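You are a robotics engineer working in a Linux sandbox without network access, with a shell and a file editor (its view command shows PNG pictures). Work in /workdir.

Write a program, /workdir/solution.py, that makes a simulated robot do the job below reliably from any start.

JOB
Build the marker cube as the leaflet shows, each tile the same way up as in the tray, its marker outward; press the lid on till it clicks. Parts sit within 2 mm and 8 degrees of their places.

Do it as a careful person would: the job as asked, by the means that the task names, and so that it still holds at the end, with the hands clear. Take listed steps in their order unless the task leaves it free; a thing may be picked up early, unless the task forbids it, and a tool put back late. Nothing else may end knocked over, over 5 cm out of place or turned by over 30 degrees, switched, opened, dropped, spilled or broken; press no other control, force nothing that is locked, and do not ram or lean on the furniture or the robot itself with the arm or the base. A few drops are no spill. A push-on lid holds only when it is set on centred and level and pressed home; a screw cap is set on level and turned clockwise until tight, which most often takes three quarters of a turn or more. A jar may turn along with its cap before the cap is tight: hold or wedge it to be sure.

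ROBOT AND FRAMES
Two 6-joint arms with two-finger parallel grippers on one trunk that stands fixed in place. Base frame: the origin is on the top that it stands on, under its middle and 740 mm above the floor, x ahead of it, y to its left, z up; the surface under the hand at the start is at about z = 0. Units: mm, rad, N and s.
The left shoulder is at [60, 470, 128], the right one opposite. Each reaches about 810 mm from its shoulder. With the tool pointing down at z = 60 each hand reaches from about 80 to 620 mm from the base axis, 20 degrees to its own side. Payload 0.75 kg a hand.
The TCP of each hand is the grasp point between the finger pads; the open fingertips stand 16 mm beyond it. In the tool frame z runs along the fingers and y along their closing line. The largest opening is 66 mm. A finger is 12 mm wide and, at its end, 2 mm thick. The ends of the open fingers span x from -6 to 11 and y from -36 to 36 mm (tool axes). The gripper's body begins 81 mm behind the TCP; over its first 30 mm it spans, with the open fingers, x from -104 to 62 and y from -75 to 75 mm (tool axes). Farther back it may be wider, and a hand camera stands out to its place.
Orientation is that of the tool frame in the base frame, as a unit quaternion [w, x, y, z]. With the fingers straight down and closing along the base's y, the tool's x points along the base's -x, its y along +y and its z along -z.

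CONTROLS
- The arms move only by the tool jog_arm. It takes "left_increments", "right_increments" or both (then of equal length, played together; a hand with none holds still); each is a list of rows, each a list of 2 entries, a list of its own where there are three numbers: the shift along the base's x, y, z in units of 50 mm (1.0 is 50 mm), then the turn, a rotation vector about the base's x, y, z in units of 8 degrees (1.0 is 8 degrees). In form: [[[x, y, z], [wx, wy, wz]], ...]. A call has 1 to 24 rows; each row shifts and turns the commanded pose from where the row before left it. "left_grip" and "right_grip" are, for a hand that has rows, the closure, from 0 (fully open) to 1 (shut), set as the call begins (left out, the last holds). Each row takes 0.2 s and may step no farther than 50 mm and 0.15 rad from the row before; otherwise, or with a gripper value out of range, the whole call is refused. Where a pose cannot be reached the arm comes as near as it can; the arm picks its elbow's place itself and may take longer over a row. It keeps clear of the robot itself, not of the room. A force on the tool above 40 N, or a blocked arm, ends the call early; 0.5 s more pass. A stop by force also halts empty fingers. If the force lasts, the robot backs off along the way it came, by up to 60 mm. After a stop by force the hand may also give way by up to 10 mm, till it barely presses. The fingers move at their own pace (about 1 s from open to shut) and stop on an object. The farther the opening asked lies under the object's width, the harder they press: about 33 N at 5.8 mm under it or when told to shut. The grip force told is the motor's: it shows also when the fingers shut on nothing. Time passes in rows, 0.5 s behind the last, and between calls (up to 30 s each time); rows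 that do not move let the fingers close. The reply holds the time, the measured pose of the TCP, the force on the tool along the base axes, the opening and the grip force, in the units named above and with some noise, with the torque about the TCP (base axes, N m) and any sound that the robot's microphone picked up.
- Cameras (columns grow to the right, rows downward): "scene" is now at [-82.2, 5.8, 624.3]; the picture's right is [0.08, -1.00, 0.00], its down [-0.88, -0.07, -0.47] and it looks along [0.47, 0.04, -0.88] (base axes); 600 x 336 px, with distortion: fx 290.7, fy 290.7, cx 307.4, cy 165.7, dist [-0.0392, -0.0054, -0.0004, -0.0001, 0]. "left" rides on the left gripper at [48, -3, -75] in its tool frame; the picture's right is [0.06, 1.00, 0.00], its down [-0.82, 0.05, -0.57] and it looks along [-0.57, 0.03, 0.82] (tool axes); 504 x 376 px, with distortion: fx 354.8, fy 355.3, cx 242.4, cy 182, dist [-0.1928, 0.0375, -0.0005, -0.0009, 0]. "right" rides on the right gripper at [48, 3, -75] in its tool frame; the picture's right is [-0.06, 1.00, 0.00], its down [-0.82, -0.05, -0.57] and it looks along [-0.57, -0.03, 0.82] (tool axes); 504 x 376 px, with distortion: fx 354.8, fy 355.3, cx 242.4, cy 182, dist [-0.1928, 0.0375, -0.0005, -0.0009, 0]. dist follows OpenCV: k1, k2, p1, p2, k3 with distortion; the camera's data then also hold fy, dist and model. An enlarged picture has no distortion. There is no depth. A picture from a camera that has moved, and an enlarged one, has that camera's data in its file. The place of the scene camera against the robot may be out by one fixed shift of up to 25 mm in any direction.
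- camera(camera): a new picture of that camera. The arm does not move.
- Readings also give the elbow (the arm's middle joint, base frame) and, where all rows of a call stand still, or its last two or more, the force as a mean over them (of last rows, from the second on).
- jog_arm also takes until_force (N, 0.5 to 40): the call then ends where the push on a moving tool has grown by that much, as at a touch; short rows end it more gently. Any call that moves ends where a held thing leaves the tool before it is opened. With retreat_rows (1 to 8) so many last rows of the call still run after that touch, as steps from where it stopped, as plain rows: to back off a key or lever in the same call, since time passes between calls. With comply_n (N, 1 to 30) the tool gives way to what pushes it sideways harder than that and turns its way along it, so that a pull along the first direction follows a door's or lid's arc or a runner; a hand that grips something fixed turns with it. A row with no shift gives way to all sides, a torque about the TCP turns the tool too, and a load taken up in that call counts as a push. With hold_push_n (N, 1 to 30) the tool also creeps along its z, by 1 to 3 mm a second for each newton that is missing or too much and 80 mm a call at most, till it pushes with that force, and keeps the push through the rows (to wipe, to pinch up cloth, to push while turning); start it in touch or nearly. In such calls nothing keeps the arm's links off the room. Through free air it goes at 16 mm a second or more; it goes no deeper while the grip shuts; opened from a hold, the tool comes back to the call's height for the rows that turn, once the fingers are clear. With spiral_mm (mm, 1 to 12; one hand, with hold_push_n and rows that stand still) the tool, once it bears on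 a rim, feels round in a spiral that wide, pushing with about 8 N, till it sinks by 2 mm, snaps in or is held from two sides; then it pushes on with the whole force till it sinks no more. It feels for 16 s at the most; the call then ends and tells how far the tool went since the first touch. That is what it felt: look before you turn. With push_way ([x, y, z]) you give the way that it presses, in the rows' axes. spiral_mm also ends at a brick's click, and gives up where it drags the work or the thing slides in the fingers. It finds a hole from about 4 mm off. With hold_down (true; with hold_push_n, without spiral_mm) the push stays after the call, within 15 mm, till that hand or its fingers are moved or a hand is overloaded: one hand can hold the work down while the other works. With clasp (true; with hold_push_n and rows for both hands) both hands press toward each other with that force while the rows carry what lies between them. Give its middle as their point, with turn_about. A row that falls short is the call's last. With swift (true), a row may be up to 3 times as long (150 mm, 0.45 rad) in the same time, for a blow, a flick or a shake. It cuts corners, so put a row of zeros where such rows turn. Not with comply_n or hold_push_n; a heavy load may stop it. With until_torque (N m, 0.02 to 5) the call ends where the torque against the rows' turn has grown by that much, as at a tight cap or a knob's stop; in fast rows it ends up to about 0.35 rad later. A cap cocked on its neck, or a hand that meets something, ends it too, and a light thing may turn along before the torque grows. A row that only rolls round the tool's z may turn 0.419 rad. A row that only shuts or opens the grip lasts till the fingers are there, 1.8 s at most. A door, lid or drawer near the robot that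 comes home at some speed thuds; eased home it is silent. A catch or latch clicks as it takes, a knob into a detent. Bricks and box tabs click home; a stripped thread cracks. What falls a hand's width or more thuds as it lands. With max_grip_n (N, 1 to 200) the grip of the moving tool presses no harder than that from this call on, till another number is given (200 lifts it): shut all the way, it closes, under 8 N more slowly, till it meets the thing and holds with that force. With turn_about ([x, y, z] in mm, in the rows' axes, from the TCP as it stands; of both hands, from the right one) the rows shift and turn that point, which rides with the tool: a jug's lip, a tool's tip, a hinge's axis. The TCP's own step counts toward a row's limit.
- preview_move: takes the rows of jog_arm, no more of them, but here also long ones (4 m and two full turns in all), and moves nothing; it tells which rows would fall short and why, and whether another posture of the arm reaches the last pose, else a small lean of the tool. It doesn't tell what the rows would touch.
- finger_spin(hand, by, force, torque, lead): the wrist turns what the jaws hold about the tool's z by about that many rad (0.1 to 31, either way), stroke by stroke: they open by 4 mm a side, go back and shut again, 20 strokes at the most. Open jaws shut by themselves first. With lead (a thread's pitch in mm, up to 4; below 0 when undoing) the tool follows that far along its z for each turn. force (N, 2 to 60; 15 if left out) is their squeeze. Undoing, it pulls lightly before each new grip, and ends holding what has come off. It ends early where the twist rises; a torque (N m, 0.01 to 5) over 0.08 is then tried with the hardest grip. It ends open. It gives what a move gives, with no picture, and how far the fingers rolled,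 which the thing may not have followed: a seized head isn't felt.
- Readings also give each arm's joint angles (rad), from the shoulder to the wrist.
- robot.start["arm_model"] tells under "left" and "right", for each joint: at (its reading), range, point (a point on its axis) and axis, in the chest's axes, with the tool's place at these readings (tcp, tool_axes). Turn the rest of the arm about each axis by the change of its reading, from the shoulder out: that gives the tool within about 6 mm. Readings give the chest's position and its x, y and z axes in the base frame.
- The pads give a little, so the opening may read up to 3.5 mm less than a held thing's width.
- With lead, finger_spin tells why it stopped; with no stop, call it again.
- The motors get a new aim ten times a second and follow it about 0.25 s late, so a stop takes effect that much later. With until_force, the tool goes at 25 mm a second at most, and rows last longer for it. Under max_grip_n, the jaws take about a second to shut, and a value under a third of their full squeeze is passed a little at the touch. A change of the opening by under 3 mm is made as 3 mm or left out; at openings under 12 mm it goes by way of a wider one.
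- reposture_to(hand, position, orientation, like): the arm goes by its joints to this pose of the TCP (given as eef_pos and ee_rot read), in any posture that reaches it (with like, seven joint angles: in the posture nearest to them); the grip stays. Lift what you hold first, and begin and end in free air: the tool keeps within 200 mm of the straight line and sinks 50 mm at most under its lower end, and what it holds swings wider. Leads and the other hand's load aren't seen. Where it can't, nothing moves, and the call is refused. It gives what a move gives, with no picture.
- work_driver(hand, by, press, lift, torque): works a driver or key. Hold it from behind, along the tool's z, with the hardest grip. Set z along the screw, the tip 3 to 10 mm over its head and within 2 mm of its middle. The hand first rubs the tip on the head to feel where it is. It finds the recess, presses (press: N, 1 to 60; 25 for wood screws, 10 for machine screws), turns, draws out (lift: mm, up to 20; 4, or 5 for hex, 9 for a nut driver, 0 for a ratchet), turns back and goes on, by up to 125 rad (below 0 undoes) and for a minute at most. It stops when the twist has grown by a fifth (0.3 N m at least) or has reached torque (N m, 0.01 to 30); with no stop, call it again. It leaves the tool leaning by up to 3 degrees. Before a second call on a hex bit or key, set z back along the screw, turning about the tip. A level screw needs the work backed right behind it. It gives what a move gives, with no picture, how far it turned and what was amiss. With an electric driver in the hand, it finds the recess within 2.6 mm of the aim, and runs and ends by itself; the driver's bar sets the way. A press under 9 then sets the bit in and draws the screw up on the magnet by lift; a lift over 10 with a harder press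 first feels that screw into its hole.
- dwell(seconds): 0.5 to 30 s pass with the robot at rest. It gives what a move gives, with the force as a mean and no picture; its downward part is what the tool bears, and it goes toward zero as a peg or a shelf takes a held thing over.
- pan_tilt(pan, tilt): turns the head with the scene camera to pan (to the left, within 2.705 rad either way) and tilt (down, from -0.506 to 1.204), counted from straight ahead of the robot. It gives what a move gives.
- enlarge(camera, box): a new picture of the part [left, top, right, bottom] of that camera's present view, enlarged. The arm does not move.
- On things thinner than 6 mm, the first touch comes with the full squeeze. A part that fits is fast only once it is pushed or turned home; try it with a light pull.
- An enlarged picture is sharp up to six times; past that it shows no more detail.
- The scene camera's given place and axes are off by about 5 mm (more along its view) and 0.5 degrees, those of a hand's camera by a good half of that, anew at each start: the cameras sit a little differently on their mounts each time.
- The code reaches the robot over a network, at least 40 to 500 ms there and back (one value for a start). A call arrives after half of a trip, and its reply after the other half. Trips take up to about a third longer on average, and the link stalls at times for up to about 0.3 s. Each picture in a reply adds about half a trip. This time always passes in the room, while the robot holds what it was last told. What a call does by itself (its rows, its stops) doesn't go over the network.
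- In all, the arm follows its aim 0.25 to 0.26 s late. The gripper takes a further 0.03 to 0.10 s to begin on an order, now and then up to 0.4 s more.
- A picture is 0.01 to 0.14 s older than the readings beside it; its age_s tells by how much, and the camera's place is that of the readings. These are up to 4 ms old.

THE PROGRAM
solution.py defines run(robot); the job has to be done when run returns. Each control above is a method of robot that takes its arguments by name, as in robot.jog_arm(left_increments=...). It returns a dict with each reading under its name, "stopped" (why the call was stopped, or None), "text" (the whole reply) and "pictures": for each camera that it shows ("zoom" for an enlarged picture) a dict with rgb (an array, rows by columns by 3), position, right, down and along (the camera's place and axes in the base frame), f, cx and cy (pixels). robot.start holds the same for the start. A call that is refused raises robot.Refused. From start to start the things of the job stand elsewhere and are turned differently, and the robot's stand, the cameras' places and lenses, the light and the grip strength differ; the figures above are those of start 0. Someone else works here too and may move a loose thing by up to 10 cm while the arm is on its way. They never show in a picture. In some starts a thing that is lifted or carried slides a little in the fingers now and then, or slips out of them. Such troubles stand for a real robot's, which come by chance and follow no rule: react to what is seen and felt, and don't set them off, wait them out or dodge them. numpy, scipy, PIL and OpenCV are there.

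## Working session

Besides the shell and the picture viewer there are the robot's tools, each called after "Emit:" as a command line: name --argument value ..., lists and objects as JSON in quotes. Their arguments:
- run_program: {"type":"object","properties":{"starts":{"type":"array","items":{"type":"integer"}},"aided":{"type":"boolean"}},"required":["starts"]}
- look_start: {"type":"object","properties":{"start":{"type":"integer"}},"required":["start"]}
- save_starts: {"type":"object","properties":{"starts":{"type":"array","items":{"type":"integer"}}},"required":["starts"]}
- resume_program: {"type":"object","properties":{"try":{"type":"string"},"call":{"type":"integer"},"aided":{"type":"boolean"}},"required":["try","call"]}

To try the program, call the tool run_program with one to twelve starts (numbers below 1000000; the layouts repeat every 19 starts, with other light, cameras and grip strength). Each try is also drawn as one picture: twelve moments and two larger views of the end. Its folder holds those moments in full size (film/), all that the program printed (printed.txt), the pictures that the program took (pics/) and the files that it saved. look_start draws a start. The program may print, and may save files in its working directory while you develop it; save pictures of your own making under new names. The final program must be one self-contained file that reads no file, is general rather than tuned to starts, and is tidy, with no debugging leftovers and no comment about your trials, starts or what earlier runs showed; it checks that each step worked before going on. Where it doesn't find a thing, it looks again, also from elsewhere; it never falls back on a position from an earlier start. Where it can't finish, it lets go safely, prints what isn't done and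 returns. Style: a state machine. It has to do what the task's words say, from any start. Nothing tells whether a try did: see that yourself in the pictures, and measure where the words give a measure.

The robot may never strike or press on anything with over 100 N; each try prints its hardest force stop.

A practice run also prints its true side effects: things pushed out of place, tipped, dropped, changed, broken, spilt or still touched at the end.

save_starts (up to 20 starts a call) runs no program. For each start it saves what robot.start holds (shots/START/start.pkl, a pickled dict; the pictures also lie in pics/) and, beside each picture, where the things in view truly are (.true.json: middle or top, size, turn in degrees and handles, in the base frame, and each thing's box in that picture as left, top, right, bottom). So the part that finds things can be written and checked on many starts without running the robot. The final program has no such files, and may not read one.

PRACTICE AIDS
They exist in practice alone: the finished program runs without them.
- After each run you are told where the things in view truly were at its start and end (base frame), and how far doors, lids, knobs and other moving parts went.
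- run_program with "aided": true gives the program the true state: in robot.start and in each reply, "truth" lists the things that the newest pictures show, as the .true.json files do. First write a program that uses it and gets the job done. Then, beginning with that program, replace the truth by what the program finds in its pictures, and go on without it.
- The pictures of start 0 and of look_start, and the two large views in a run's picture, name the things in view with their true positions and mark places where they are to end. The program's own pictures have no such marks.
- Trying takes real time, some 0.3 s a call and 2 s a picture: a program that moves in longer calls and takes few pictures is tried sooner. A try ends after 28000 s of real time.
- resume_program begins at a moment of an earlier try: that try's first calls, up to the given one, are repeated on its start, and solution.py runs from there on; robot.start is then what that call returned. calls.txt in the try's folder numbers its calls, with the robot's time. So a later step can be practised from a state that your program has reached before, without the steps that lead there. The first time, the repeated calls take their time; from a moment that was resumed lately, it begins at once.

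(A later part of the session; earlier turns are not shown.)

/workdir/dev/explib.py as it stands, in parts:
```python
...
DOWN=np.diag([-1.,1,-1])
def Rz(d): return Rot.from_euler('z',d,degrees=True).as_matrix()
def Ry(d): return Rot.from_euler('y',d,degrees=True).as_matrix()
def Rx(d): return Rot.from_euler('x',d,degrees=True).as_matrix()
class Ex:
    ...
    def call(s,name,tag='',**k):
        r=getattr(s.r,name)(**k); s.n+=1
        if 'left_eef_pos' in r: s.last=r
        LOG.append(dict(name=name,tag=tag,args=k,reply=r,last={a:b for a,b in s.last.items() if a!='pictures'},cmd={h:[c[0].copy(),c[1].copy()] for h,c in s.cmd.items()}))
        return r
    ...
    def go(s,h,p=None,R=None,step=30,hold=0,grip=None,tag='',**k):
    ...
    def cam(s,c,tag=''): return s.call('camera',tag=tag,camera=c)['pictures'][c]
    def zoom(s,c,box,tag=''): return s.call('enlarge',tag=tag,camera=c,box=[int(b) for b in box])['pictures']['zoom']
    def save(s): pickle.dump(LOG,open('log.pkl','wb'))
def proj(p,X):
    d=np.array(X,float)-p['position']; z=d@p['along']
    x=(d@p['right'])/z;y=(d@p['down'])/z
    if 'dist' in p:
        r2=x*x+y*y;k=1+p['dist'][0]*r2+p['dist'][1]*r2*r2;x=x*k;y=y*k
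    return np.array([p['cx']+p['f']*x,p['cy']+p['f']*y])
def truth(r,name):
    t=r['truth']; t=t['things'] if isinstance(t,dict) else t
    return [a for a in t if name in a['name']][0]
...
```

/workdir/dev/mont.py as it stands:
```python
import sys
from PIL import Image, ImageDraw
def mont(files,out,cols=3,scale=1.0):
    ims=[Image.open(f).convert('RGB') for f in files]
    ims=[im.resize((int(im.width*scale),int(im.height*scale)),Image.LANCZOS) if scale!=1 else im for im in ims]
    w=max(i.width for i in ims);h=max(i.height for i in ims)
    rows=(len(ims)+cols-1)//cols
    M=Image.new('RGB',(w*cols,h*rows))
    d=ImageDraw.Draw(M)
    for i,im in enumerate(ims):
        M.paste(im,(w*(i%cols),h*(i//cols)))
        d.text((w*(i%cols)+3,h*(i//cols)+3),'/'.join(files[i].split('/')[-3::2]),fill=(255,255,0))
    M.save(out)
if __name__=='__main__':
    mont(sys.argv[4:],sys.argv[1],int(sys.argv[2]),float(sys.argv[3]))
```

Emit:
run_program --starts '[0]' --aided true

```text
start 0: the program ran to its end; ended at 129 s after 85 calls; force stops 0; side effects: none; picture: runs/005_start0/film.png
truly, at the start (base frame, mm): cube frame middle [155.0, -29.0, 25.0], turned -120.0 degrees; brass ballast middle [132.0, 166.0, 11.0], turned -132.0 degrees; rubber damper middle [93.0, 232.0, 9.0], turned -90.0 degrees; motion sensor middle [185.0, 232.0, 9.0], turned -90.0 degrees; red marker tile middle [190.0, -148.0, 26.0], turned -90.0 degrees; green marker tile middle [100.0, -232.0, 26.0], turned -90.0 degrees; yellow marker tile middle [190.0, -232.0, 26.0], turned -90.0 degrees; orange marker tile middle [100.0, -148.0, 26.0], turned -90.0 degrees; cube lid middle [215.0, 140.0, 11.0], turned -172.0 degrees; marker cube leaflet middle [425.0,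 -43.0, 133.0], turned -102.0 degrees; cube core tray middle [145.0, 190.0, 6.0], turned -90.0 degrees; marker tile tray middle [145.0, -190.0, 7.0], turned -90.0 degrees
truly, at the end (base frame, mm): cube frame middle [155.0, -29.0, 25.0], turned -120.0 degrees; brass ballast middle [132.0, 166.0, 11.0], turned -132.0 degrees; rubber damper middle [93.0, 232.0, 9.0], turned -90.0 degrees; motion sensor middle [185.0, 232.0, 9.0], turned -90.0 degrees; red marker tile middle [190.0, -148.0, 26.0], turned -90.0 degrees; green marker tile middle [100.0, -232.0, 26.0], turned -90.0 degrees; yellow marker tile middle [190.0, -232.0, 26.0], turned -90.0 degrees; orange marker tile middle [100.0, -148.0, 26.0], turned -90.0 degrees; cube lid middle [215.0, 140.0, 11.0], turned -172.0 degrees; marker tile tray middle [145.0, -190.0, 7.0], turned -90.0 degrees; cube core tray middle [145.0, 190.0, 6.0], turned -90.0 degrees; marker cube leaflet middle [425.0, -43.0, 133.0], turned -102.0 degrees
0.] err [-1.  -3.6 -0.8] rot [-0.11 -0.57  0.23] F [0.0, -1.7, 1.0] w 65.9 
54 loop4 right cmd [165. -69. 100.] err [ -4.6   0.4 -10.1] rot [-1.49 -0.12  0.12] F [3.2, 15.4, -0.7] w 65.9 
55 other left cmd [200. 300. 230.] err [ 0.6 -0.2  3.5] rot [-0.23  0.    0.  ] F [-0.6, -1.1, 0.8] w 65.9 
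56 HOME right cmd [165. -29. 100.] err [-1.3 -4.   1.1] rot [ 0.23 -0.69  0.12] F [-1.8, -14.6, -1.9] w 65.9 
57 loop4 right cmd [165. -69. 100.] err [ -3.5  -0.9 -11. ] rot [-1.49 -0.12  0.23] F [3.0, 15.9, -1.9] w 65.9 
58 other left cmd [200. 300. 230.] err [ 0.6 -0.1  3.6] rot [-0.34  0.    0.  ] F [0.2, -1.3, -0.4] w 65.9 
59 HOME right cmd [165. -29. 100.] err [ 0.6 -2.8  0.6] rot [ 0.23 -0.69  0.23] F [-1.9, -15.4, -2.3] w 65.9 
60 loop5 right cmd [165. -69. 100.] err [-2.7 -0.6 -9.9] rot [-1.49 -0.23  0.23] F [3.1, 15.6, -0.4] w 65.9 
62 HOME right cmd [165. -29. 100.] err [-1.6 -2.7  2.3] rot [ 0.23 -0.69  0.23] F [-3.2, -15.2, -1.7] w 65.9 
63 loop5 right cmd [165. -69. 100.] err [-3.8 -0.3 -8.1] rot [-1.49 -0.23  0.12] F [3.9, 15.0, -0.5] w 65.9 
65 HOME right cmd [165. -29. 100.] err [-0.7 -3.8  2.8] rot [ 0.23 -0.69  0.12] F [-2.3, -15.0, -2.1] w 65.9 
66 loop6 right cmd [165. -69. 100.] err [-2.9 -2.8 -9.4] rot [-1.49 -0.23  0.12] F [2.5, 16.5, -1.2] w 65.9 
67 HOME right cmd [165. -29. 100.] err [-1.1 -4.9  1.2] rot [ 0.12 -0.69  0.12] F [-2.2, -14.1, -2.0] w 65.9 
68 loop6 right cmd [165. -69. 100.] err [ -3.5  -1.8 -10.2] rot [-1.49 -0.23  0.12] F [2.5, 16.0, -0.2] w 65.9 
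69 HOME right cmd [165. -29. 100.] err [-1.8 -5.9  0.8] rot [ 0.12 -0.69  0.12] F [-3.0, -15.3, -3.0] w 65.9 
70 tilt right cmd [165. -29. 100.] err [ -2.9  -4.3 -13. ] rot [-1.68 -0.23  0.1 ] F [3.3, 16.0, -1.3] w 65.9 
72 HOME right cmd [165. -29. 100.] err [-1.4 -5.2  1.6] rot [ 0.12 -0.57  0.  ] F [-2.2, -13.6, -2.0] w 65.9 
74 tilt right cmd [165. -29. 100.] err [-1.8 -4.9  1.9] rot [ 0.19 -0.46  0.15] F [-3.9, -15.2, -3.1] w 65.9 
76 HOME right cmd [165. -29. 100.] err [ -1.8  -3.2 -13. ] rot [-1.6  -0.23  0.12] F [2.9, 17.2, -0.5] w 65.9 
78 tilt right cmd [165. -29. 100.] err [-1.8 -5.3 -7.9] rot [-1.27 -0.3  -0.07] F [-0.6, -4.2, -3.4] w 65.9 
80 HOME right cmd [165. -29. 100.] err [ -0.2  -3.9 -11. ] rot [-1.6   0.11 -0.22] F [4.1, 16.3, -0.2] w 65.9 
82 tilt right cmd [165. -29. 100.] err [  0.   -3.4 -11.9] rot [-1.82 -0.28 -0.06] F [4.2, 16.5, -1.3] w 65.9 
84 HOME right cmd [165. -29. 100.] err [ -2.3  -5.7 -11.9] rot [-1.49 -0.35  0.01] F [-0.6, -1.6, -6.4] w 65.9
```

```bash
cd /workdir; cut -c1-250 runs/005_start0/printed.txt | sed 's/right cmd//; s/w 65.9//' | head -50
```

```text
1  left cmd [200. 300. 230.] err [ 3.5 -4.1  3.4] rot [-0.11 -0.11 -0.  ] F [5.5, -9.3, 5.3]  
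every row is in reach
right hand would fall short: row 1 (row 1: joint 5 at its end (1 is at the shoulder); short by 875.0 mm and 0.0 rad; no clear posture reaches the last pose from here)
4   [ 200. -200.  230.] err [ 0.6  0.4 -2.1] rot [-0.8   0.11 -0.11] F [6.4, 11.5, 4.1]  
5   [165. -29. 100.] err [-0.6 -7.7  2.2] rot [-0.23 -0.46 -0.23] F [-3.5, -14.0, -0.7]  
6 loop  [165. -69. 100.] err [-4.1 -2.  -8.5] rot [-1.6  -0.   -0.22] F [3.0, 15.4, -0.5]  
7 loop  [205. -69. 100.] err [-5.  -3.8  1. ] rot [ 0.   -0.46 -0.23] F [-5.0, -12.3, -2.6]  
8 loop  [205. -69. 140.] err [ -2.7  -3.6 -13.7] rot [-1.72  0.11 -0.22] F [-1.2, -0.1, -7.3]  
9 loop  [165. -29. 140.] err [ 2.2 -5.1 -0.2] rot [ 0.   -0.57 -0.11] F [-4.7, -14.4, -3.6]  
10 HOME  [165. -29. 100.] err [ 1.  -3.2  5.3] rot [ 0.46 -0.69 -0.23] F [0.5, 0.7, 5.0]  
11 loop  [165. -69. 100.] err [-2.1 -3.1 -9.9] rot [-1.6  -0.12 -0.22] F [4.4, 16.1, -1.5]  
12 loop  [205. -69. 100.] err [-3.2 -5.   1. ] rot [ 0.   -0.57 -0.23] F [-4.0, -13.5, -2.8]  
13 loop  [205. -69. 140.] err [ -2.7  -4.4 -15.6] rot [-1.83  0.11 -0.22] F [-0.5, 1.4, -7.8]  
14 loop  [165. -29. 140.] err [ 0.9 -4.5  0. ] rot [ 0.   -0.57 -0.11] F [-3.4, -14.7, -4.2]  
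15 HOME  [165. -29. 100.] err [ 0.  -0.8  5.6] rot [ 0.46 -0.69 -0.23] F [1.4, 1.0, 5.2]  
16 loop  [165. -69. 100.] err [-4.3 -3.5 -9.7] rot [-1.72 -0.12 -0.22] F [3.3, 15.7, -1.3]  
17 loop  [205. -69. 100.] err [-3.1 -4.9  2.1] rot [ 0.   -0.57 -0.23] F [-4.3, -13.0, -2.0]  
18 loop  [205. -69. 140.] err [ -2.8  -4.9 -13.6] rot [-1.95  0.11 -0.22] F [0.9, 1.5, -7.6]  
19 loop  [165. -29. 140.] err [ 0.  -5.4  2.2] rot [ 0.   -0.57 -0.11] F [-3.8, -15.6, -3.6]  
20 HOME  [165. -29. 100.] err [-0.9 -2.8  5.9] rot [ 0.46 -0.69 -0.23] F [1.6, 0.9, 5.7]  
22 loop2  [165. -69. 100.] err [ -2.6  -2.  -10.6] rot [-1.6  -0.12 -0.22] F [3.6, 15.8, -0.4]  
23 loop2  [165. -49. 100.] err [-2.  -6.6  2.2] rot [ 0.   -0.57 -0.11] F [-3.4, -14.2, -1.3]  
24 loop2  [165. -39. 100.] err [-1.5 -5.1  1.8] rot [ 0.   -0.57 -0.23] F [-3.8, -13.6, -1.6]  
25 HOME  [165. -29. 100.] err [-1.  -5.6  3. ] rot [ 0.   -0.57 -0.23] F [-1.9, -13.4, -2.7]  
26 loop2  [165. -69. 100.] err [-2.6 -1.7 -8.5] rot [-1.72 -0.12 -0.11] F [3.0, 16.1, -0.7]  
27 loop2  [165. -49. 100.] err [-1.4 -5.9  3.1] rot [ 0.   -0.57 -0.11] F [-3.5, -14.2, -2.1]  
28 loop2  [165. -39. 100.] err [-0.8 -6.   2.7] rot [ 0.   -0.57 -0.23] F [-2.7, -14.4, -1.9]  
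29 HOME  [165. -29. 100.] err [-0.7 -6.2  1.2] rot [ 0.   -0.57 -0.23] F [-3.4, -13.5, -1.7]  
30 loop2  [165. -69. 100.] err [-4.  -4.3 -8.6] rot [-1.6  -0.12 -0.22] F [3.0, 15.8, -1.3]  
31 loop2  [165. -49. 100.] err [-1.6 -7.1  1.3] rot [ 0.   -0.57 -0.11] F [-1.7, -14.0, -2.2]  
32 loop2  [165. -39. 100.] err [-1.  -6.4  1.7] rot [ 0.   -0.57 -0.23] F [-2.3, -14.6, -1.2]  
33 HOME  [165. -29. 100.] err [ 0.5 -6.2  1.4] rot [ 0.   -0.57 -0.23] F [-3.1, -14.0, -1.9]  
35 loop3  [165. -69. 100.] err [-2.  -3.1 -8.8] rot [-1.6  -0.12 -0.11] F [3.9, 15.2, -0.2]  
37 HOME  [165. -29. 100.] err [-0.2 -3.5  1.2] rot [ 0.   -0.57 -0.23] F [-3.6, -14.2, -1.3]  
39 loop3  [165. -69. 100.] err [-1.  -0.4 -9.1] rot [-1.6  -0.12 -0.11] F [3.1, 16.3, -0.9]  
41 HOME  [165. -29. 100.] err [ 1.1 -2.4  0.9] rot [ 0.   -0.57 -0.23] F [-3.7, -15.0, -1.7]  
43 loop3  [165. -69. 100.] err [ -0.8  -2.2 -11.4] rot [-1.6  -0.12 -0.11] F [3.3, 15.9, -1.1]  
45 HOME  [165. -29. 100.] err [-1.1 -3.2 -0.6] rot [ 0.   -0.57 -0.11] F [-0.7, -10.0, -1.2]  
47 turn  [165. -29. 100.] err [-1.8 -3.2 -0.3] rot [ 0.08  0.01 -0.21] F [-0.2, 0.8, 1.5]  
48 HOME  [165. -29. 100.] err [-1.2 -3.4 -0.6] rot [-0.11 -0.46 -0.11] F [0.0, -1.1, -0.2]  
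49 turn  [165. -29. 100.] err [-1.9 -3.4 -0.7] rot [ 0.19  0.04 -0.32] F [-1.0, -3.0, -0.8]  
50 HOME  [165. -29. 100.] err [-1.1 -3.6 -0.7] rot [ 0.   -0.46  0.  ] F [0.6, -1.3, 0.4]  
51 turn  [165. -29. 100.] err [-1.6 -3.5 -0.7] rot [ 0.11 -0.11 -0.68] F [-0.6, -1.6, 0.2]  
52 HOME  [165. -29. 100.] err [-1.  -3.6 -0.8] rot [-0.11 -0.57  0.23] F [0.0, -1.7, 1.0]  
54 loop4  [165. -69. 100.] err [ -4.6   0.4 -10.1] rot [-1.49 -0.12  0.12] F [3.2, 15.4, -0.7]  
55 other left cmd [200. 300. 230.] err [ 0.6 -0.2  3.5] rot [-0.23  0.    0.  ] F [-0.6, -1.1, 0.8]  
56 HOME  [165. -29. 100.] err [-1.3 -4.   1.1] rot [ 0.23 -0.69  0.12] F [-1.8, -14.6, -1.9]  
57 loop4  [165. -69. 100.] err [ -3.5  -0.9 -11. ] rot [-1.49 -0.12  0.23] F [3.0, 15.9, -1.9]  
58 other left cmd [200. 300. 230.] err [ 0.6 -0.1  3.6] rot [-0.34  0.    0.  ] F [0.2, -1.3, -0.4]  
59 HOME  [165. -29. 100.] err [ 0.6 -2.8  0.6] rot [ 0.23 -0.69  0.23] F [-1.9, -15.4, -2.3]  
```

```bash
cd /workdir
cat > dev/vis0.py <<'E'
import numpy as np, cv2
from scipy.spatial.transform import Rotation
from scipy.ndimage import map_coordinates

def pose(R=None,p=(0,0,0)):
    T=np.eye(4); T[:3,3]=p
    if R is not None: T[:3,:3]=R
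    return T
def inv(T): return pose(T[:3,:3].T,-T[:3,:3].T@T[:3,3])
def apply(T,P): return np.asarray(P,float)@T[:3,:3].T+T[:3,3]
def rot(v): return Rotation.from_rotvec(v).as_matrix()
def rotvec(R): return Rotation.from_matrix(R).as_rotvec()
def rot_z(d): return rot([0,0,np.radians(d)])

class View:
    def __init__(s,pic):
        s.rgb=pic['rgb']; s.h,s.w=s.rgb.shape[:2]
        u,_,v=np.linalg.svd(np.array([pic['right'],pic['down'],pic['along']],float).T)
        s.T=pose(u@v,pic['position']); s.f=np.array([pic['f'],pic.get('fy',pic['f'])],float); s.c=np.array([pic['cx'],pic['cy']],float)
        s.dist=np.array(pic.get('dist',np.zeros(5)),float)
        s._g={}
    def project(s,P):
        Q=(np.asarray(P,float)-s.T[:3,3])@s.T[:3,:3]
        xy=Q[...,:2]/np.maximum(Q[...,2:],1e-3)
        if s.dist.any():
            k1,k2,p1,p2,_=s.dist; x,y=xy[...,0],xy[...,1]; r2=np.minimum(x*x+y*y,2.0); k=1+k1*r2+k2*r2*r2
            xy=np.stack([x*k+2*p1*x*y+p2*(r2+2*x*x),y*k+p1*(r2+2*y*y)+2*p2*x*y],-1)
        return xy*s.f+s.c
    def ray(s,uv):
        uv=np.asarray(uv,float).reshape(-1,1,2)
        K=np.array([[s.f[0],0,s.c[0]],[0,s.f[1],s.c[1]],[0,0,1]])
        xy=cv2.undistortPointsIter(uv,K,s.dist,None,None,(3,30,1e-8)).reshape(-1,2)
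        return np.c_[xy,np.ones(len(xy))]@s.T[:3,:3].T
    def at_height(s,uv,z):
        d=s.ray(uv); return s.T[:3,3]+d*((z-s.T[2,3])/d[:,2:])
    def grad(s,sigma):
        if sigma not in s._g:
            im=np.sqrt(s.rgb.astype(np.float32)+4)
            im=cv2.GaussianBlur(im,(0,0),sigma)
            s._g[sigma]=np.dstack([cv2.Sobel(im,-1,1,0,ksize=1),cv2.Sobel(im,-1,0,1,ksize=1)])*(sigma*1.25)
        return s._g[sigma]

def hidden_by_boxes(P,eye,boxes,margin=0.15):
    d=eye-P; d=np.where(abs(d)<1e-9,1e-9,d)
    a=(boxes[None,:,0]+margin-P[:,None])/d[:,None]; b=(boxes[None,:,1]-margin-P[:,None])/d[:,None]
    t0=np.minimum(a,b).max(2); t1=np.maximum(a,b).min(2)
    return ((t1>np.maximum(t0,0))&(t0<1)).any(1)

def line_samples(segs,step):
    P=[];D=[]
    for a,b in segs:
        a=np.array(a,float);b=np.array(b,float);L=np.linalg.norm(b-a);n=max(1,int(round(L/step)))
        t=(np.arange(n)+0.5)/n
        P.append(a+t[:,None]*(b-a));D.append(np.tile((b-a)/L,(n,1)))
    return np.vstack(P),np.vstack(D)
def circle_samples(r,z,n):
    a=np.arange(n)*2*np.pi/n
    return np.c_[r*np.cos(a),r*np.sin(a),np.full(n,z)],np.c_[-np.sin(a),np.cos(a),np.zeros(n)]

def frame_model(lip=17.2,root=20.2,s_in=21.7,s_out=26.5,base=6.,H=50.,pin_r=2.1,pin_z=42.):
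    top=[(28,28),(lip,28),(lip,s_out),(root,s_out),(root,s_in),(lip,s_in),(lip,lip),(s_in,lip),(s_in,root),(s_out,root),(s_out,lip),(28,lip)]
    P=[];D=[];boxes=[[(-28,-28,0),(28,28,base)],[(-3,-3,0),(3,3,pin_z-1)]]
    a=line_samples([((*top[i],H),(*top[(i+1)%12],H)) for i in range(12)],1.6)
    b=line_samples([((*top[i],base+2),(*top[i],H-2)) for i in (0,1,5,6,7,11)],5)
    c=line_samples([((-26,28,0),(26,28,0)),((-16,28,base),(16,28,base))],3)
    for k in range(4):
        R=rot_z(90*k)
        for p,d in (a,b,c): P.append(p@R.T);D.append(d@R.T)
        for lo,hi in [((root,root),(28,28)),((lip,s_out),(28,28)),((s_out,lip),(28,28)),((lip,lip),(s_in,s_in))]:
            c2=np.array([(*lo,0),(*hi,H)])@R.T; boxes.append([c2.min(0),c2.max(0)])
    P=np.vstack(P);D=np.vstack(D);boxes=np.array(boxes,float)
    def samples(eye):
        ok=~hidden_by_boxes(P,eye,boxes,0.03)
        return P[ok],D[ok]
    return samples

def image_samples(view,model,T,mask=None):
    P,D=model(apply(inv(T),view.T[:3,3]))
    uv=view.project(apply(T,P)); t=view.project(apply(T,P+0.1*D))-uv
    L=np.linalg.norm(t,axis=1); n=np.c_[-t[:,1],t[:,0]]/np.maximum(L,1e-9)[:,None]
    scale=view.f[0]/np.linalg.norm(apply(T,P)-view.T[:3,3],axis=1)
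    ok=(uv>2).all(1)&(uv<[view.w-3,view.h-3]).all(1)&(L>0.02*scale)
    if mask is not None:
        ij=np.clip(uv,0,[view.w-1,view.h-1]).astype(int); ok&=~mask[ij[:,1],ij[:,0]]
    return P[ok],uv[ok],n[ok]

def edge_profile(view,uv,n,reach,sigma):
    s=np.arange(-reach,reach+0.01,0.5)
    xy=(uv[:,None]+s[None,:,None]*n[:,None]).astype(np.float32)
    G=view.grad(sigma)
    gx=cv2.remap(G[...,:3],xy[...,0],xy[...,1],cv2.INTER_CUBIC);gy=cv2.remap(G[...,3:],xy[...,0],xy[...,1],cv2.INTER_CUBIC)
    along=np.linalg.norm(gx*n[:,None,0:1]+gy*n[:,None,1:2],axis=2)
    across=np.linalg.norm(-gx*n[:,None,1:2]+gy*n[:,None,0:1],axis=2)
    return s,along,across

def find_edges(view,uv,n,reach,sigma,floor=0.35):
    s,g,x=edge_profile(view,uv,n,reach,sigma)
    peak=(g[:,1:-1]>=g[:,:-2])&(g[:,1:-1]>g[:,2:])&(g[:,1:-1]>floor)&(g[:,1:-1]>1.5*x[:,1:-1])
    score=np.where(peak,np.minimum(g[:,1:-1],2.0)*np.exp(-0.5*(s[1:-1]/(0.6*reach))**2),0)
    k=score.argmax(1)+1; i=np.arange(len(k))
    a,b,c=g[i,k-1],g[i,k],g[i,k+1]
    off=s[k]+0.25*(a-c)/np.minimum(a-2*b+c,-1e-9)
    return np.where(score.max(1)>0,off,0),np.where(score.max(1)>0,np.minimum(b,2.0)/2.0,0)

def nudge(T,x,centre): return T@pose(None,centre)@pose(rot(x[3:]),x[:3])@pose(None,-np.asarray(centre,float))

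def fit(view,model,T0,sig,reaches=(10,6,4,3,2),mask=None,centre=(0,0,25),prior=None):
    T=T0.copy(); prior=T0 if prior is None else prior
    W0=np.diag(1/np.square(np.r_[sig[:3],np.radians(sig[3:])]))
    for reach in reaches:
        P,uv,n=image_samples(view,model,T,mask)
        if len(P)<10: return T,0,None
        off,w=find_edges(view,uv,n,reach,1.0 if reach<7 else 1.5)
        tgt=uv+off[:,None]*n
        for it in range(4):
            cur=view.project(apply(T,P)); r=((tgt-cur)*n).sum(1)
            Jm=np.stack([((view.project(apply(nudge(T,e*1e-4,centre),P))-cur)*n).sum(1)*1e4 for e in np.eye(6)],1)
            c=max(0.5,reach*0.5/(1+it))
            ww=w/(1+(r/c)**2)**2/max(c,0.7)**2
            E=pose(None,-np.asarray(centre,float))@inv(T)@prior@pose(None,centre); e0=np.r_[E[:3,3],rotvec(E[:3,:3])]
            Hs=Jm.T@(Jm*ww[:,None])+W0
            T=nudge(T,np.linalg.solve(Hs,Jm.T@(ww*r)+W0@e0),centre)
    return T,float(((w>0)&(abs(r)<1.0)).mean()),dict(P=P,uv=cur,n=n,r=r,w=w,cov=np.linalg.inv(Hs))

def search(view,model,poses,reach,mask=None,sigma=2.0,centre=(0,0,25)):
    G=view.grad(sigma); K=12
    maps=[]
    for k in range(K):
        c,s=np.cos(np.pi*k/K),np.sin(np.pi*k/K)
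        a=np.linalg.norm(G[...,:3]*c+G[...,3:]*s,axis=2); b=np.linalg.norm(-G[...,:3]*s+G[...,3:]*c,axis=2)
        m=np.tanh(np.maximum(a-b,0)/1.2)
        if mask is not None: m[mask]=0.15
        maps.append(np.pad(m,2*reach,constant_values=0.15)[::1])
    best=(-1,None)
    for T in poses:
        P,D=model(apply(inv(T),view.T[:3,3]))
        uv=view.project(apply(T,P)); t=view.project(apply(T,P+0.1*D))-uv
        k=np.round(np.arctan2(t[:,0],-t[:,1])/np.pi*K).astype(int)%K
        ok=(uv>-reach).all(1)&(uv<[view.w+reach-1,view.h+reach-1]).all(1)
        acc=np.full((reach+1,reach+1),0.15*(~ok).sum(),np.float32)
        for (u,v),kk in zip(np.round(uv[ok]).astype(int)+reach,k[ok]):
            acc+=maps[kk][v:v+2*reach+1:2,u:u+2*reach+1:2]
        acc/=len(P)
        j,i=np.unravel_index(acc.argmax(),acc.shape)
        if acc[j,i]>best[0]:
            c=apply(T,centre); eye=view.T[:3,3]
            d0=view.ray(view.project(c))[0]; d1=view.ray(view.project(c)+[2*i-reach,2*j-reach])[0]
            d0/=np.linalg.norm(d0);d1/=np.linalg.norm(d1)
            best=(float(acc[j,i]),pose(None,eye)@pose(rot(np.cross(d0,d1)))@pose(None,-eye)@T)
    return best

def draw(view,info,scale=2):
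    im=cv2.resize(view.rgb,None,fx=scale,fy=scale,interpolation=cv2.INTER_CUBIC)
    for u,r,w in zip(info['uv'],info['r'],info['w']):
        c=(0,255,0) if w>0 and abs(r)<1 else (255,0,0) if w>0 else (0,0,255)
        cv2.circle(im,tuple(((u+0.5)*scale*16-8).astype(int)),20,c,-1,cv2.LINE_AA,4)
    return im
def tile_up(ims,out,cols=3):
    from PIL import Image
    w=max(i.shape[1] for i in ims);h=max(i.shape[0] for i in ims)
    M=Image.new('RGB',(w*cols,h*((len(ims)+cols-1)//cols)))
    for i,im in enumerate(ims): M.paste(Image.fromarray(im),(w*(i%cols),h*(i//cols)))
    M.save(out)
E
cat > dev/an2.py <<'E'
import pickle,sys,time; sys.path.insert(0,'dev')
from vis0 import *
np.set_printoptions(suppress=True,precision=2,linewidth=200)
M=frame_model(); T0=pose(rot_z(-120),[155,-29,0])
ims=[]
for run in ['004','005']:
  L=pickle.load(open(f'runs/{run}_start0/log.pkl','rb'))
  for i,l in enumerate(L):
    for c,p in l['reply']['pictures'].items():
        if c=='scene' or (run=='005' and L[i-1]['tag'].startswith('loop')): continue
        v=View(p); t=time.time()
        eye=v.T[:3,3]
        poses=[pose(None,(T0[:3,3]-eye)*k)@T0@pose(rot_z(a)) for a in(-4,0,4) for k in(-0.06,0,0.06)]
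        sc,T=search(v,M,poses,int(v.f[0]*0.14))
        T,q,info=fit(v,M,T,np.array([10,10,10,5,5,5.]))
        E=T0@inv(T)   # read -> true
        tcp=np.array(l['last']['right_eef_pos'])
        print(run,i,c,'%.2f %.2f'%(sc,q),'tcp true-read',apply(E,tcp)-tcp,'cam',apply(E,eye)-eye,'rot',np.degrees(rotvec(E[:3,:3])),'sd',np.sqrt(np.diag(info['cov']))[:3],'%.1fs'%(time.time()-t))
        if run=='004' and c=='zoom' or i in(7,): ims.append(draw(v,info,1.2))
tile_up(ims,'dev/a.png')
E
python3 dev/an2.py
```

```text
004 4 right 0.40 0.84 tcp true-read [ 8.37 -7.35  0.87] cam [ 7.47 -3.52 -1.24] rot [-1.56 -1.77 -2.54] sd [0.09 0.13 0.38] 0.2s
004 7 right 0.44 0.89 tcp true-read [ 7.66 -6.52  0.75] cam [ 6.47 -2.43 -1.58] rot [-1.83 -1.93 -2.46] sd [0.05 0.09 0.19] 0.2s
004 9 zoom 0.38 0.89 tcp true-read [ 7.58 -6.59  0.67] cam [ 6.41 -2.5  -1.64] rot [-1.82 -1.92 -2.48] sd [0.02 0.04 0.1 ] 0.2s
004 86 right 0.57 0.89 tcp true-read [ 5.23 -7.48 -3.15] cam [ 4.07 -2.64 -4.44] rot [-2.94 -1.13 -1.6 ] sd [0.04 0.04 0.11] 0.2s
004 87 zoom 0.55 0.85 tcp true-read [ 5.09 -7.48 -3.19] cam [ 3.81 -2.56 -4.52] rot [-2.99 -1.21 -1.59] sd [0.02 0.03 0.07] 0.2s
004 89 right 0.58 0.81 tcp true-read [ 7.68 -4.84 -2.48] cam [ 4.64 -0.21 -3.34] rot [-2.66 -2.06 -1.7 ] sd [0.04 0.05 0.15] 0.2s
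004 90 zoom 0.49 0.87 tcp true-read [ 7.56 -4.93 -2.07] cam [ 4.59 -0.2  -2.92] rot [-2.72 -2.02 -1.72] sd [0.02 0.03 0.09] 0.2s
004 92 right 0.67 0.92 tcp true-read [ 7.08 -1.06 -1.17] cam [ 2.43  1.95 -1.48] rot [-1.67 -2.78 -1.96] sd [0.05 0.04 0.14] 0.2s
004 93 zoom 0.65 0.91 tcp true-read [ 7.15 -1.18 -0.87] cam [ 2.57  1.99 -1.15] rot [-1.77 -2.73 -1.98] sd [0.03 0.02 0.09] 0.2s
004 95 right 0.59 0.84 tcp true-read [ 2.44 -8.32 -3.31] cam [ 2.82 -4.86 -4.38] rot [-2.29 -0.26 -1.67] sd [0.05 0.04 0.12] 0.2s
004 96 zoom 0.49 0.86 tcp true-read [ 2.45 -8.16 -3.14] cam [ 3.02 -4.61 -4.23] rot [-2.34 -0.15 -1.69] sd [0.03 0.03 0.07] 0.2s
005 20 right 0.45 0.83 tcp true-read [ 8.76 -4.32  0.77] cam [ 6.62 -0.12 -1.  ] rot [-1.77 -1.85 -2.24] sd [0.06 0.08 0.2 ] 0.2s
005 33 right 0.44 0.84 tcp true-read [ 8.75 -4.48  1.02] cam [ 6.55 -0.44 -0.8 ] rot [-1.69 -1.9  -2.18] sd [0.05 0.08 0.19] 0.2s
005 37 right 0.44 0.83 tcp true-read [ 8.79 -4.29  0.74] cam [ 6.66 -0.24 -1.01] rot [-1.71 -1.83 -2.16] sd [0.06 0.08 0.2 ] 0.2s
005 41 right 0.43 0.89 tcp true-read [ 8.63 -4.49  0.72] cam [ 6.53 -0.39 -1.04] rot [-1.71 -1.83 -2.22] sd [0.05 0.07 0.19] 0.2s
005 45 right 0.44 0.85 tcp true-read [ 8.54 -4.31  0.92] cam [ 6.31 -0.34 -0.88] rot [-1.62 -1.91 -2.2 ] sd [0.05 0.07 0.18] 0.2s
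005 52 right 0.44 0.84 tcp true-read [ 8.78 -4.38  0.66] cam [ 6.61 -0.3  -1.13] rot [-1.7  -1.87 -2.2 ] sd [0.05 0.07 0.18] 0.2s
005 70 right 0.45 0.81 tcp true-read [ 8.73 -4.25 -0.18] cam [ 6.63 -0.39 -1.63] rot [-1.55 -1.66 -2.18] sd [0.05 0.07 0.14] 0.2s
005 72 right 0.43 0.87 tcp true-read [ 8.7  -4.5   0.81] cam [ 6.45 -0.5  -1.  ] rot [-1.62 -1.93 -2.25] sd [0.06 0.08 0.19] 0.2s
005 74 right 0.44 0.90 tcp true-read [ 8.76 -4.39  1.08] cam [ 6.49 -0.2  -1.14] rot [-1.76 -2.17 -2.29] sd [0.05 0.08 0.19] 0.2s
005 76 right 0.45 0.89 tcp true-read [ 8.83 -4.49  0.55] cam [ 6.56 -0.4  -1.41] rot [-1.68 -2.01 -2.25] sd [0.05 0.06 0.14] 0.2s
005 78 right 0.45 0.86 tcp true-read [ 8.53 -4.72 -0.38] cam [ 6.51 -0.21 -1.96] rot [-2.1  -1.73 -2.26] sd [0.05 0.06 0.15] 0.2s
005 80 right 0.43 0.90 tcp true-read [ 8.74 -4.57  0.73] cam [ 6.55 -0.43 -1.18] rot [-1.76 -1.95 -2.22] sd [0.05 0.06 0.15] 0.2s
005 82 right 0.40 0.86 tcp true-read [ 8.86 -3.98  1.72] cam [ 6.58 -0.25 -0.54] rot [-1.3  -2.15 -2.24] sd [0.05 0.07 0.15] 0.2s
005 84 right 0.44 0.85 tcp true-read [ 8.85 -4.46  0.61] cam [ 6.69 -0.3  -1.28] rot [-1.68 -1.94 -2.34] sd [0.05 0.06 0.14] 0.2s
```

View /workdir/dev/a.png

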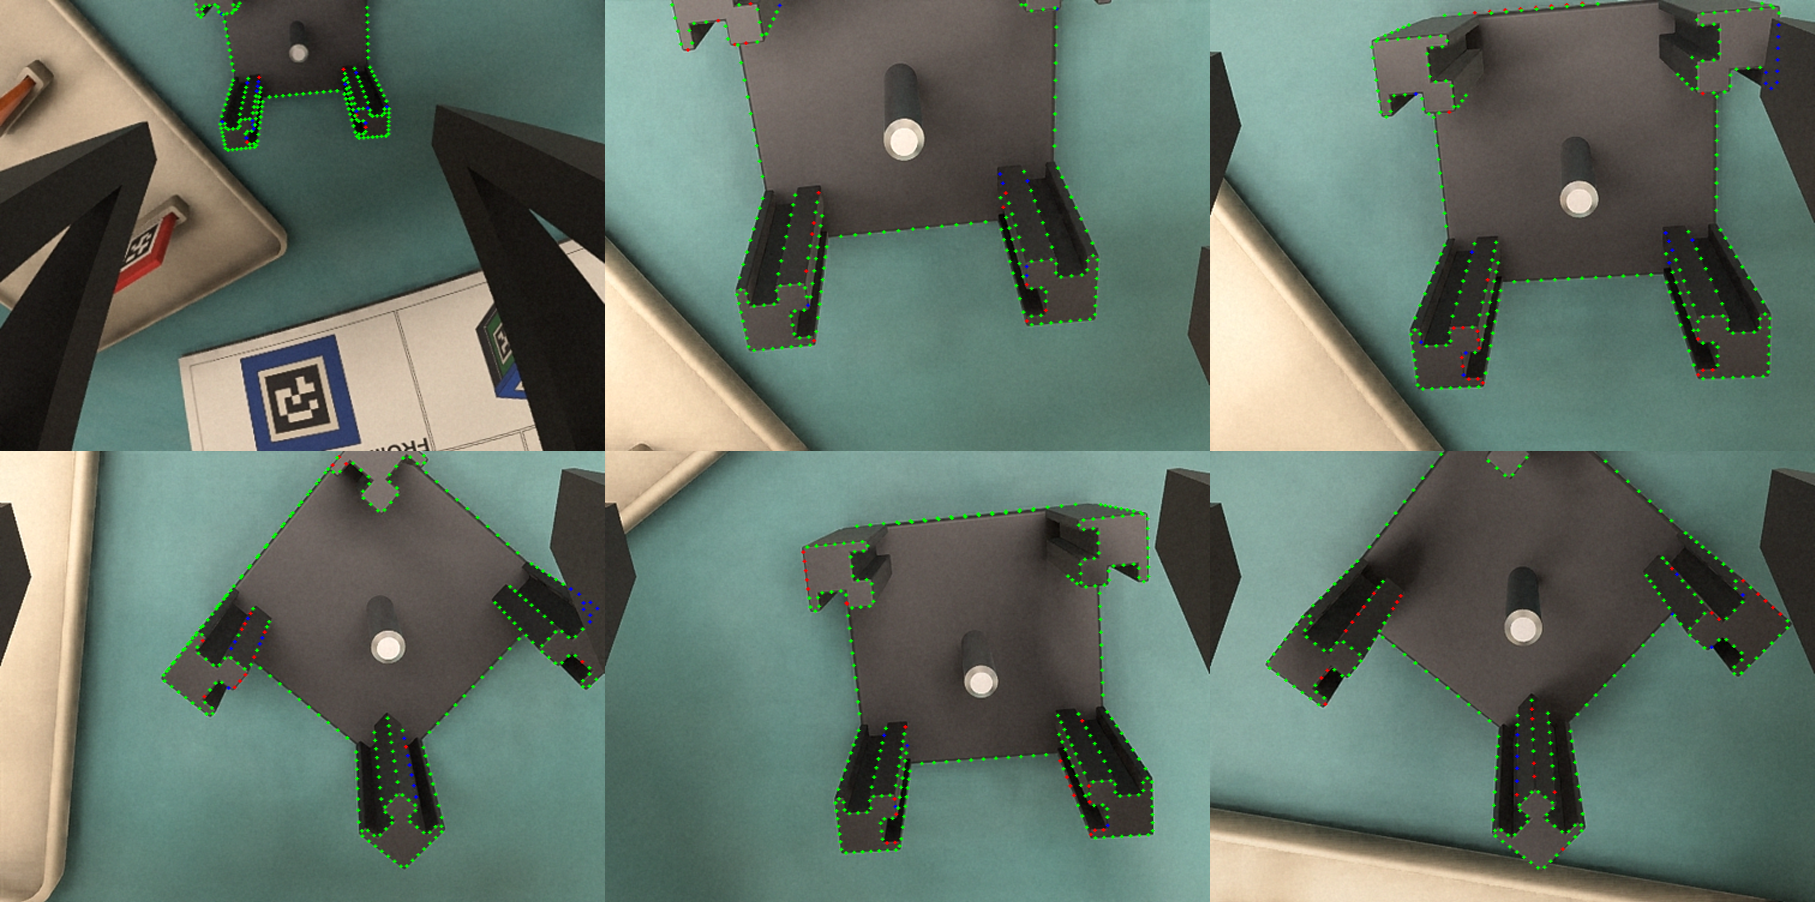

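```bash
cd /workdir
cat > dev/e3.py <<'E'
def look(e,h,c,yaw,tilt,dist):
    R=Rz(yaw)@Ry(tilt)@DOWN
    tcp=np.array(c)-(R@np.array([-0.57,0,0.82]))*dist-R@np.array([48,0,-75])
    e.go(h,tcp,R,hold=2)
def run(robot):
    e=Ex(robot)
    try:
        T=lambda n:np.array(truth(robot.start,n)['centre'])
        e.go('left',[170,200,200],DOWN); e.go('right',[170,-200,200],DOWN)
        h='left'
        for n in ['ballast','damper','sensor','lid']:
            look(e,h,T(n),0,0,150)
            e.cam(h,n); e.zoom(h,[150,110,340,250] if n!='lid' else [120,90,370,275],n)
        h='right'
        for yaw in (0,40,90,-90,140):
            look(e,h,T('red m'),yaw,0,150)
            e.cam(h,'tile'); e.zoom(h,[130,100,360,270],'tile')
        e.go(h,[150,-200,200],DOWN)
        e.go('left',[150,200,120],DOWN)
        e.go(h,[170,-340,130],Rz(30)@DOWN)
        for g in (0,0.3,0.6,0.9,1,0):
            e.go(h,grip=g,hold=6); e.cam(h,'finger')
        e.go('left',[170,340,130],Rz(-30)@DOWN)
        for g in (0,0.3,0.6,0.9,1,0):
            e.go('left',grip=g,hold=6); e.cam('left','finger')
        e.call('pan_tilt',pan=0,tilt=1.0)
        e.go('left',[150,100,250],Rx(-80)@DOWN)
        e.go('right',[150,-160,250],Rx(80)@Rz(90)@DOWN)
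        p=e.cam('scene')
        for c in ([150,130,250],[150,-190,250]):
            c=proj(p,c); e.zoom('scene',[c[0]-90,c[1]-50,c[0]+90,c[1]+50])
    finally:
        e.save()
E
cat dev/explib.py dev/e3.py > solution.py
```

```text
(no output)
```

Emit:
run_program --starts '[3]' --aided true

```text
start 3: the program ran to its end; ended at 71 s after 64 calls; force stops 1, the hardest at 48 N; side effects: none; picture: runs/006_start3/film.png
truly, at the start (base frame, mm): cube frame middle [211.0, -24.0, 25.0], turned -75.0 degrees; brass ballast middle [121.0, 119.0, 11.0], turned 102.0 degrees; rubber damper middle [93.0, 232.0, 9.0], turned -90.0 degrees; motion sensor middle [185.0, 232.0, 9.0], turned -90.0 degrees; red marker tile middle [190.0, -148.0, 26.0], turned -90.0 degrees; green marker tile middle [100.0, -232.0, 26.0], turned -90.0 degrees; yellow marker tile middle [190.0, -232.0, 26.0], turned -90.0 degrees; orange marker tile middle [100.0, -148.0, 26.0], turned -90.0 degrees; cube lid middle [188.0, 165.0, 11.0], turned -179.0 degrees; marker cube leaflet middle [454.0, -63.0, 133.0], turned -96.0 degrees; marker tile tray middle [145.0, -190.0, 7.0], turned -90.0 degrees; cube core tray middle [145.0, 190.0, 6.0], turned -90.0 degrees
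truly, at the end (base frame, mm): cube frame middle [211.0, -24.0, 25.0], turned -75.0 degrees; brass ballast middle [121.0, 119.0, 11.0], turned 102.0 degrees; rubber damper middle [93.0, 232.0, 9.0], turned -90.0 degrees; motion sensor middle [185.0, 232.0, 9.0], turned -90.0 degrees; red marker tile middle [201.0, -162.0, 26.0], turned -89.0 degrees; green marker tile middle [111.0, -248.0, 26.0], turned -89.0 degrees; yellow marker tile middle [203.0, -246.0, 26.0], turned -89.0 degrees; orange marker tile middle [114.0, -164.0, 26.0], turned -89.0 degrees; cube lid middle [188.0, 165.0, 11.0], turned -179.0 degrees; marker tile tray middle [157.0, -205.0, 7.0], turned -89.0 degrees; cube core tray middle [145.0, 190.0, 6.0], turned -90.0 degrees; marker cube leaflet middle [454.0, -63.0, 133.0], turned -96.0 degrees
6] F [3.4, 7.5, -3.2] w 66.0 
25  right cmd [ 190.  -110.5   74. ] err [ 0.1 -2.6  3. ] rot [-1.3  -0.65 -0.16] F [-3.9, -11.5, -1.2] w 66.0 
28  right cmd [ 218.73 -172.1    74.  ] err [-25.53  54.9    0.6 ] rot [ -1.29   1.63 115.04] F [1.2, 7.2, -0.4] w 66.0 
31  right cmd [ 150. -200.  200.] err [  42.9   80.5 -126.9] rot [  -1.33   -1.72 -105.52] F [2.2, 10.0, 1.5] w 66.0 
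32  left cmd [150. 200. 120.] err [-2.5  0.6 -1.8] rot [ 0.57 -0.46  0.  ] F [-0.2, -3.0, -5.2] w 66.0 
33  right cmd [ 170. -340.  130.] err [  40.8   97.7 -108.7] rot [   2.02    1.23 -108.13] F [-2.2, 22.1, 24.3] w 66.0 
34  right cmd [ 170. -340.  130.] err [  41.    97.2 -108.7] rot [   2.24    1.43 -108.13] F [-1.3, 21.6, 24.8] w 66.0 
36  right cmd [ 170. -340.  130.] err [  33.1   94.9 -109.7] rot [   0.97    2.05 -107.9 ] F [-11.7, 15.0, 31.0] w 47.6 
38  right cmd [ 170. -340.  130.] err [  34.2   94.6 -109.1] rot [   1.13    1.96 -107.65] F [1.4, -0.8, -0.5] w 46.0 stopped in row 1 (right hand): the force on the tool passed its limit at 48 N (the readings are from after the stop); the commanded pose is now the measured one
40  right cmd [ 170. -340.  130.] err [  33.7   94.8 -109.2] rot [   0.97    2.06 -108.54] F [1.3, 1.7, 0.5] w 13.6 
42  right cmd [ 170. -340.  130.] err [  33.7   94.8 -109.2] rot [   0.97    2.06 -108.54] F [1.2, 2.0, 0.9] w 13.3 
44  right cmd [ 170. -340.  130.] err [  34.3   95.  -108.9] rot [   1.1     2.09 -107.97] F [3.0, 1.8, 0.6] w 65.5 
46  left cmd [170. 340. 130.] err [ -5.2 -21.6  -5.1] rot [0.78 0.26 4.93] F [5.2, 11.8, -4.4] w 66.0 stopped in row 5 (left hand): the arm was blocked; the commanded pose is now the measured one
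47  left cmd [170. 340. 130.] err [ -5.  -21.7  -5.1] rot [0.67 0.29 4.93] F [-1.5, -1.5, 1.3] w 66.0 
49  left cmd [170. 340. 130.] err [ -5.3 -21.7  -5.3] rot [0.86 0.12 4.93] F [3.8, -2.5, 2.0] w 46.0 
51  left cmd [170. 340. 130.] err [ -5.2 -21.7  -5.3] rot [0.78 0.26 4.93] F [-3.2, 2.1, 0.7] w 26.0 
53  left cmd [170. 340. 130.] err [ -5.1 -21.8  -5.3] rot [0.67 0.29 4.93] F [-2.4, 0.4, 0.6] w 6.0 
55  left cmd [170. 340. 130.] err [ -5.2 -21.8  -5.3] rot [0.75 0.15 4.82] F [1.0, 0.2, 2.0] w 0.0 
57  left cmd [170. 340. 130.] err [ -5.2 -21.9  -5.4] rot [0.67 0.29 4.93] F [-0.8, 1.7, 0.5] w 66.0 
60  left cmd [150. 100. 250.] err [ -3.  -22.9  -3.3] rot [0.48 4.19 0.53] F [2.0, -0.4, 3.8] w 66.0 
61  right cmd [ 150. -160.  250.] err [  32.8   92.5 -111.7] rot [ -1.63 107.23 -17.3 ] F [-5.6, -7.1, 4.0] w 65.8
```

```bash
cd /workdir; P=runs/006_start3/pics; ls $P | grep png | tr '\n' ' '; python3 dev/mont.py dev/a.png 3 1 $P/*zoom.png;  python3 dev/mont.py dev/b.png 4 0.9 $(ls $P/*right.png | tail -6) $(ls $P/*left.png | tail -6)
```

```text
000_left.png 000_right.png 000_scene.png 005_left.png 006_zoom.png 008_left.png 009_zoom.png 011_left.png 012_zoom.png 015_left.png 016_zoom.png 018_right.png 019_zoom.png 021_right.png 022_zoom.png 025_right.png 026_zoom.png 030_right.png 031_zoom.png 033_right.png 034_zoom.png 040_right.png 042_right.png 045_right.png 047_right.png 049_right.png 052_right.png 055_left.png 058_left.png 060_left.png 063_left.png 065_left.png 068_left.png 073_scene.png 074_zoom.png 075_zoom.png 
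```

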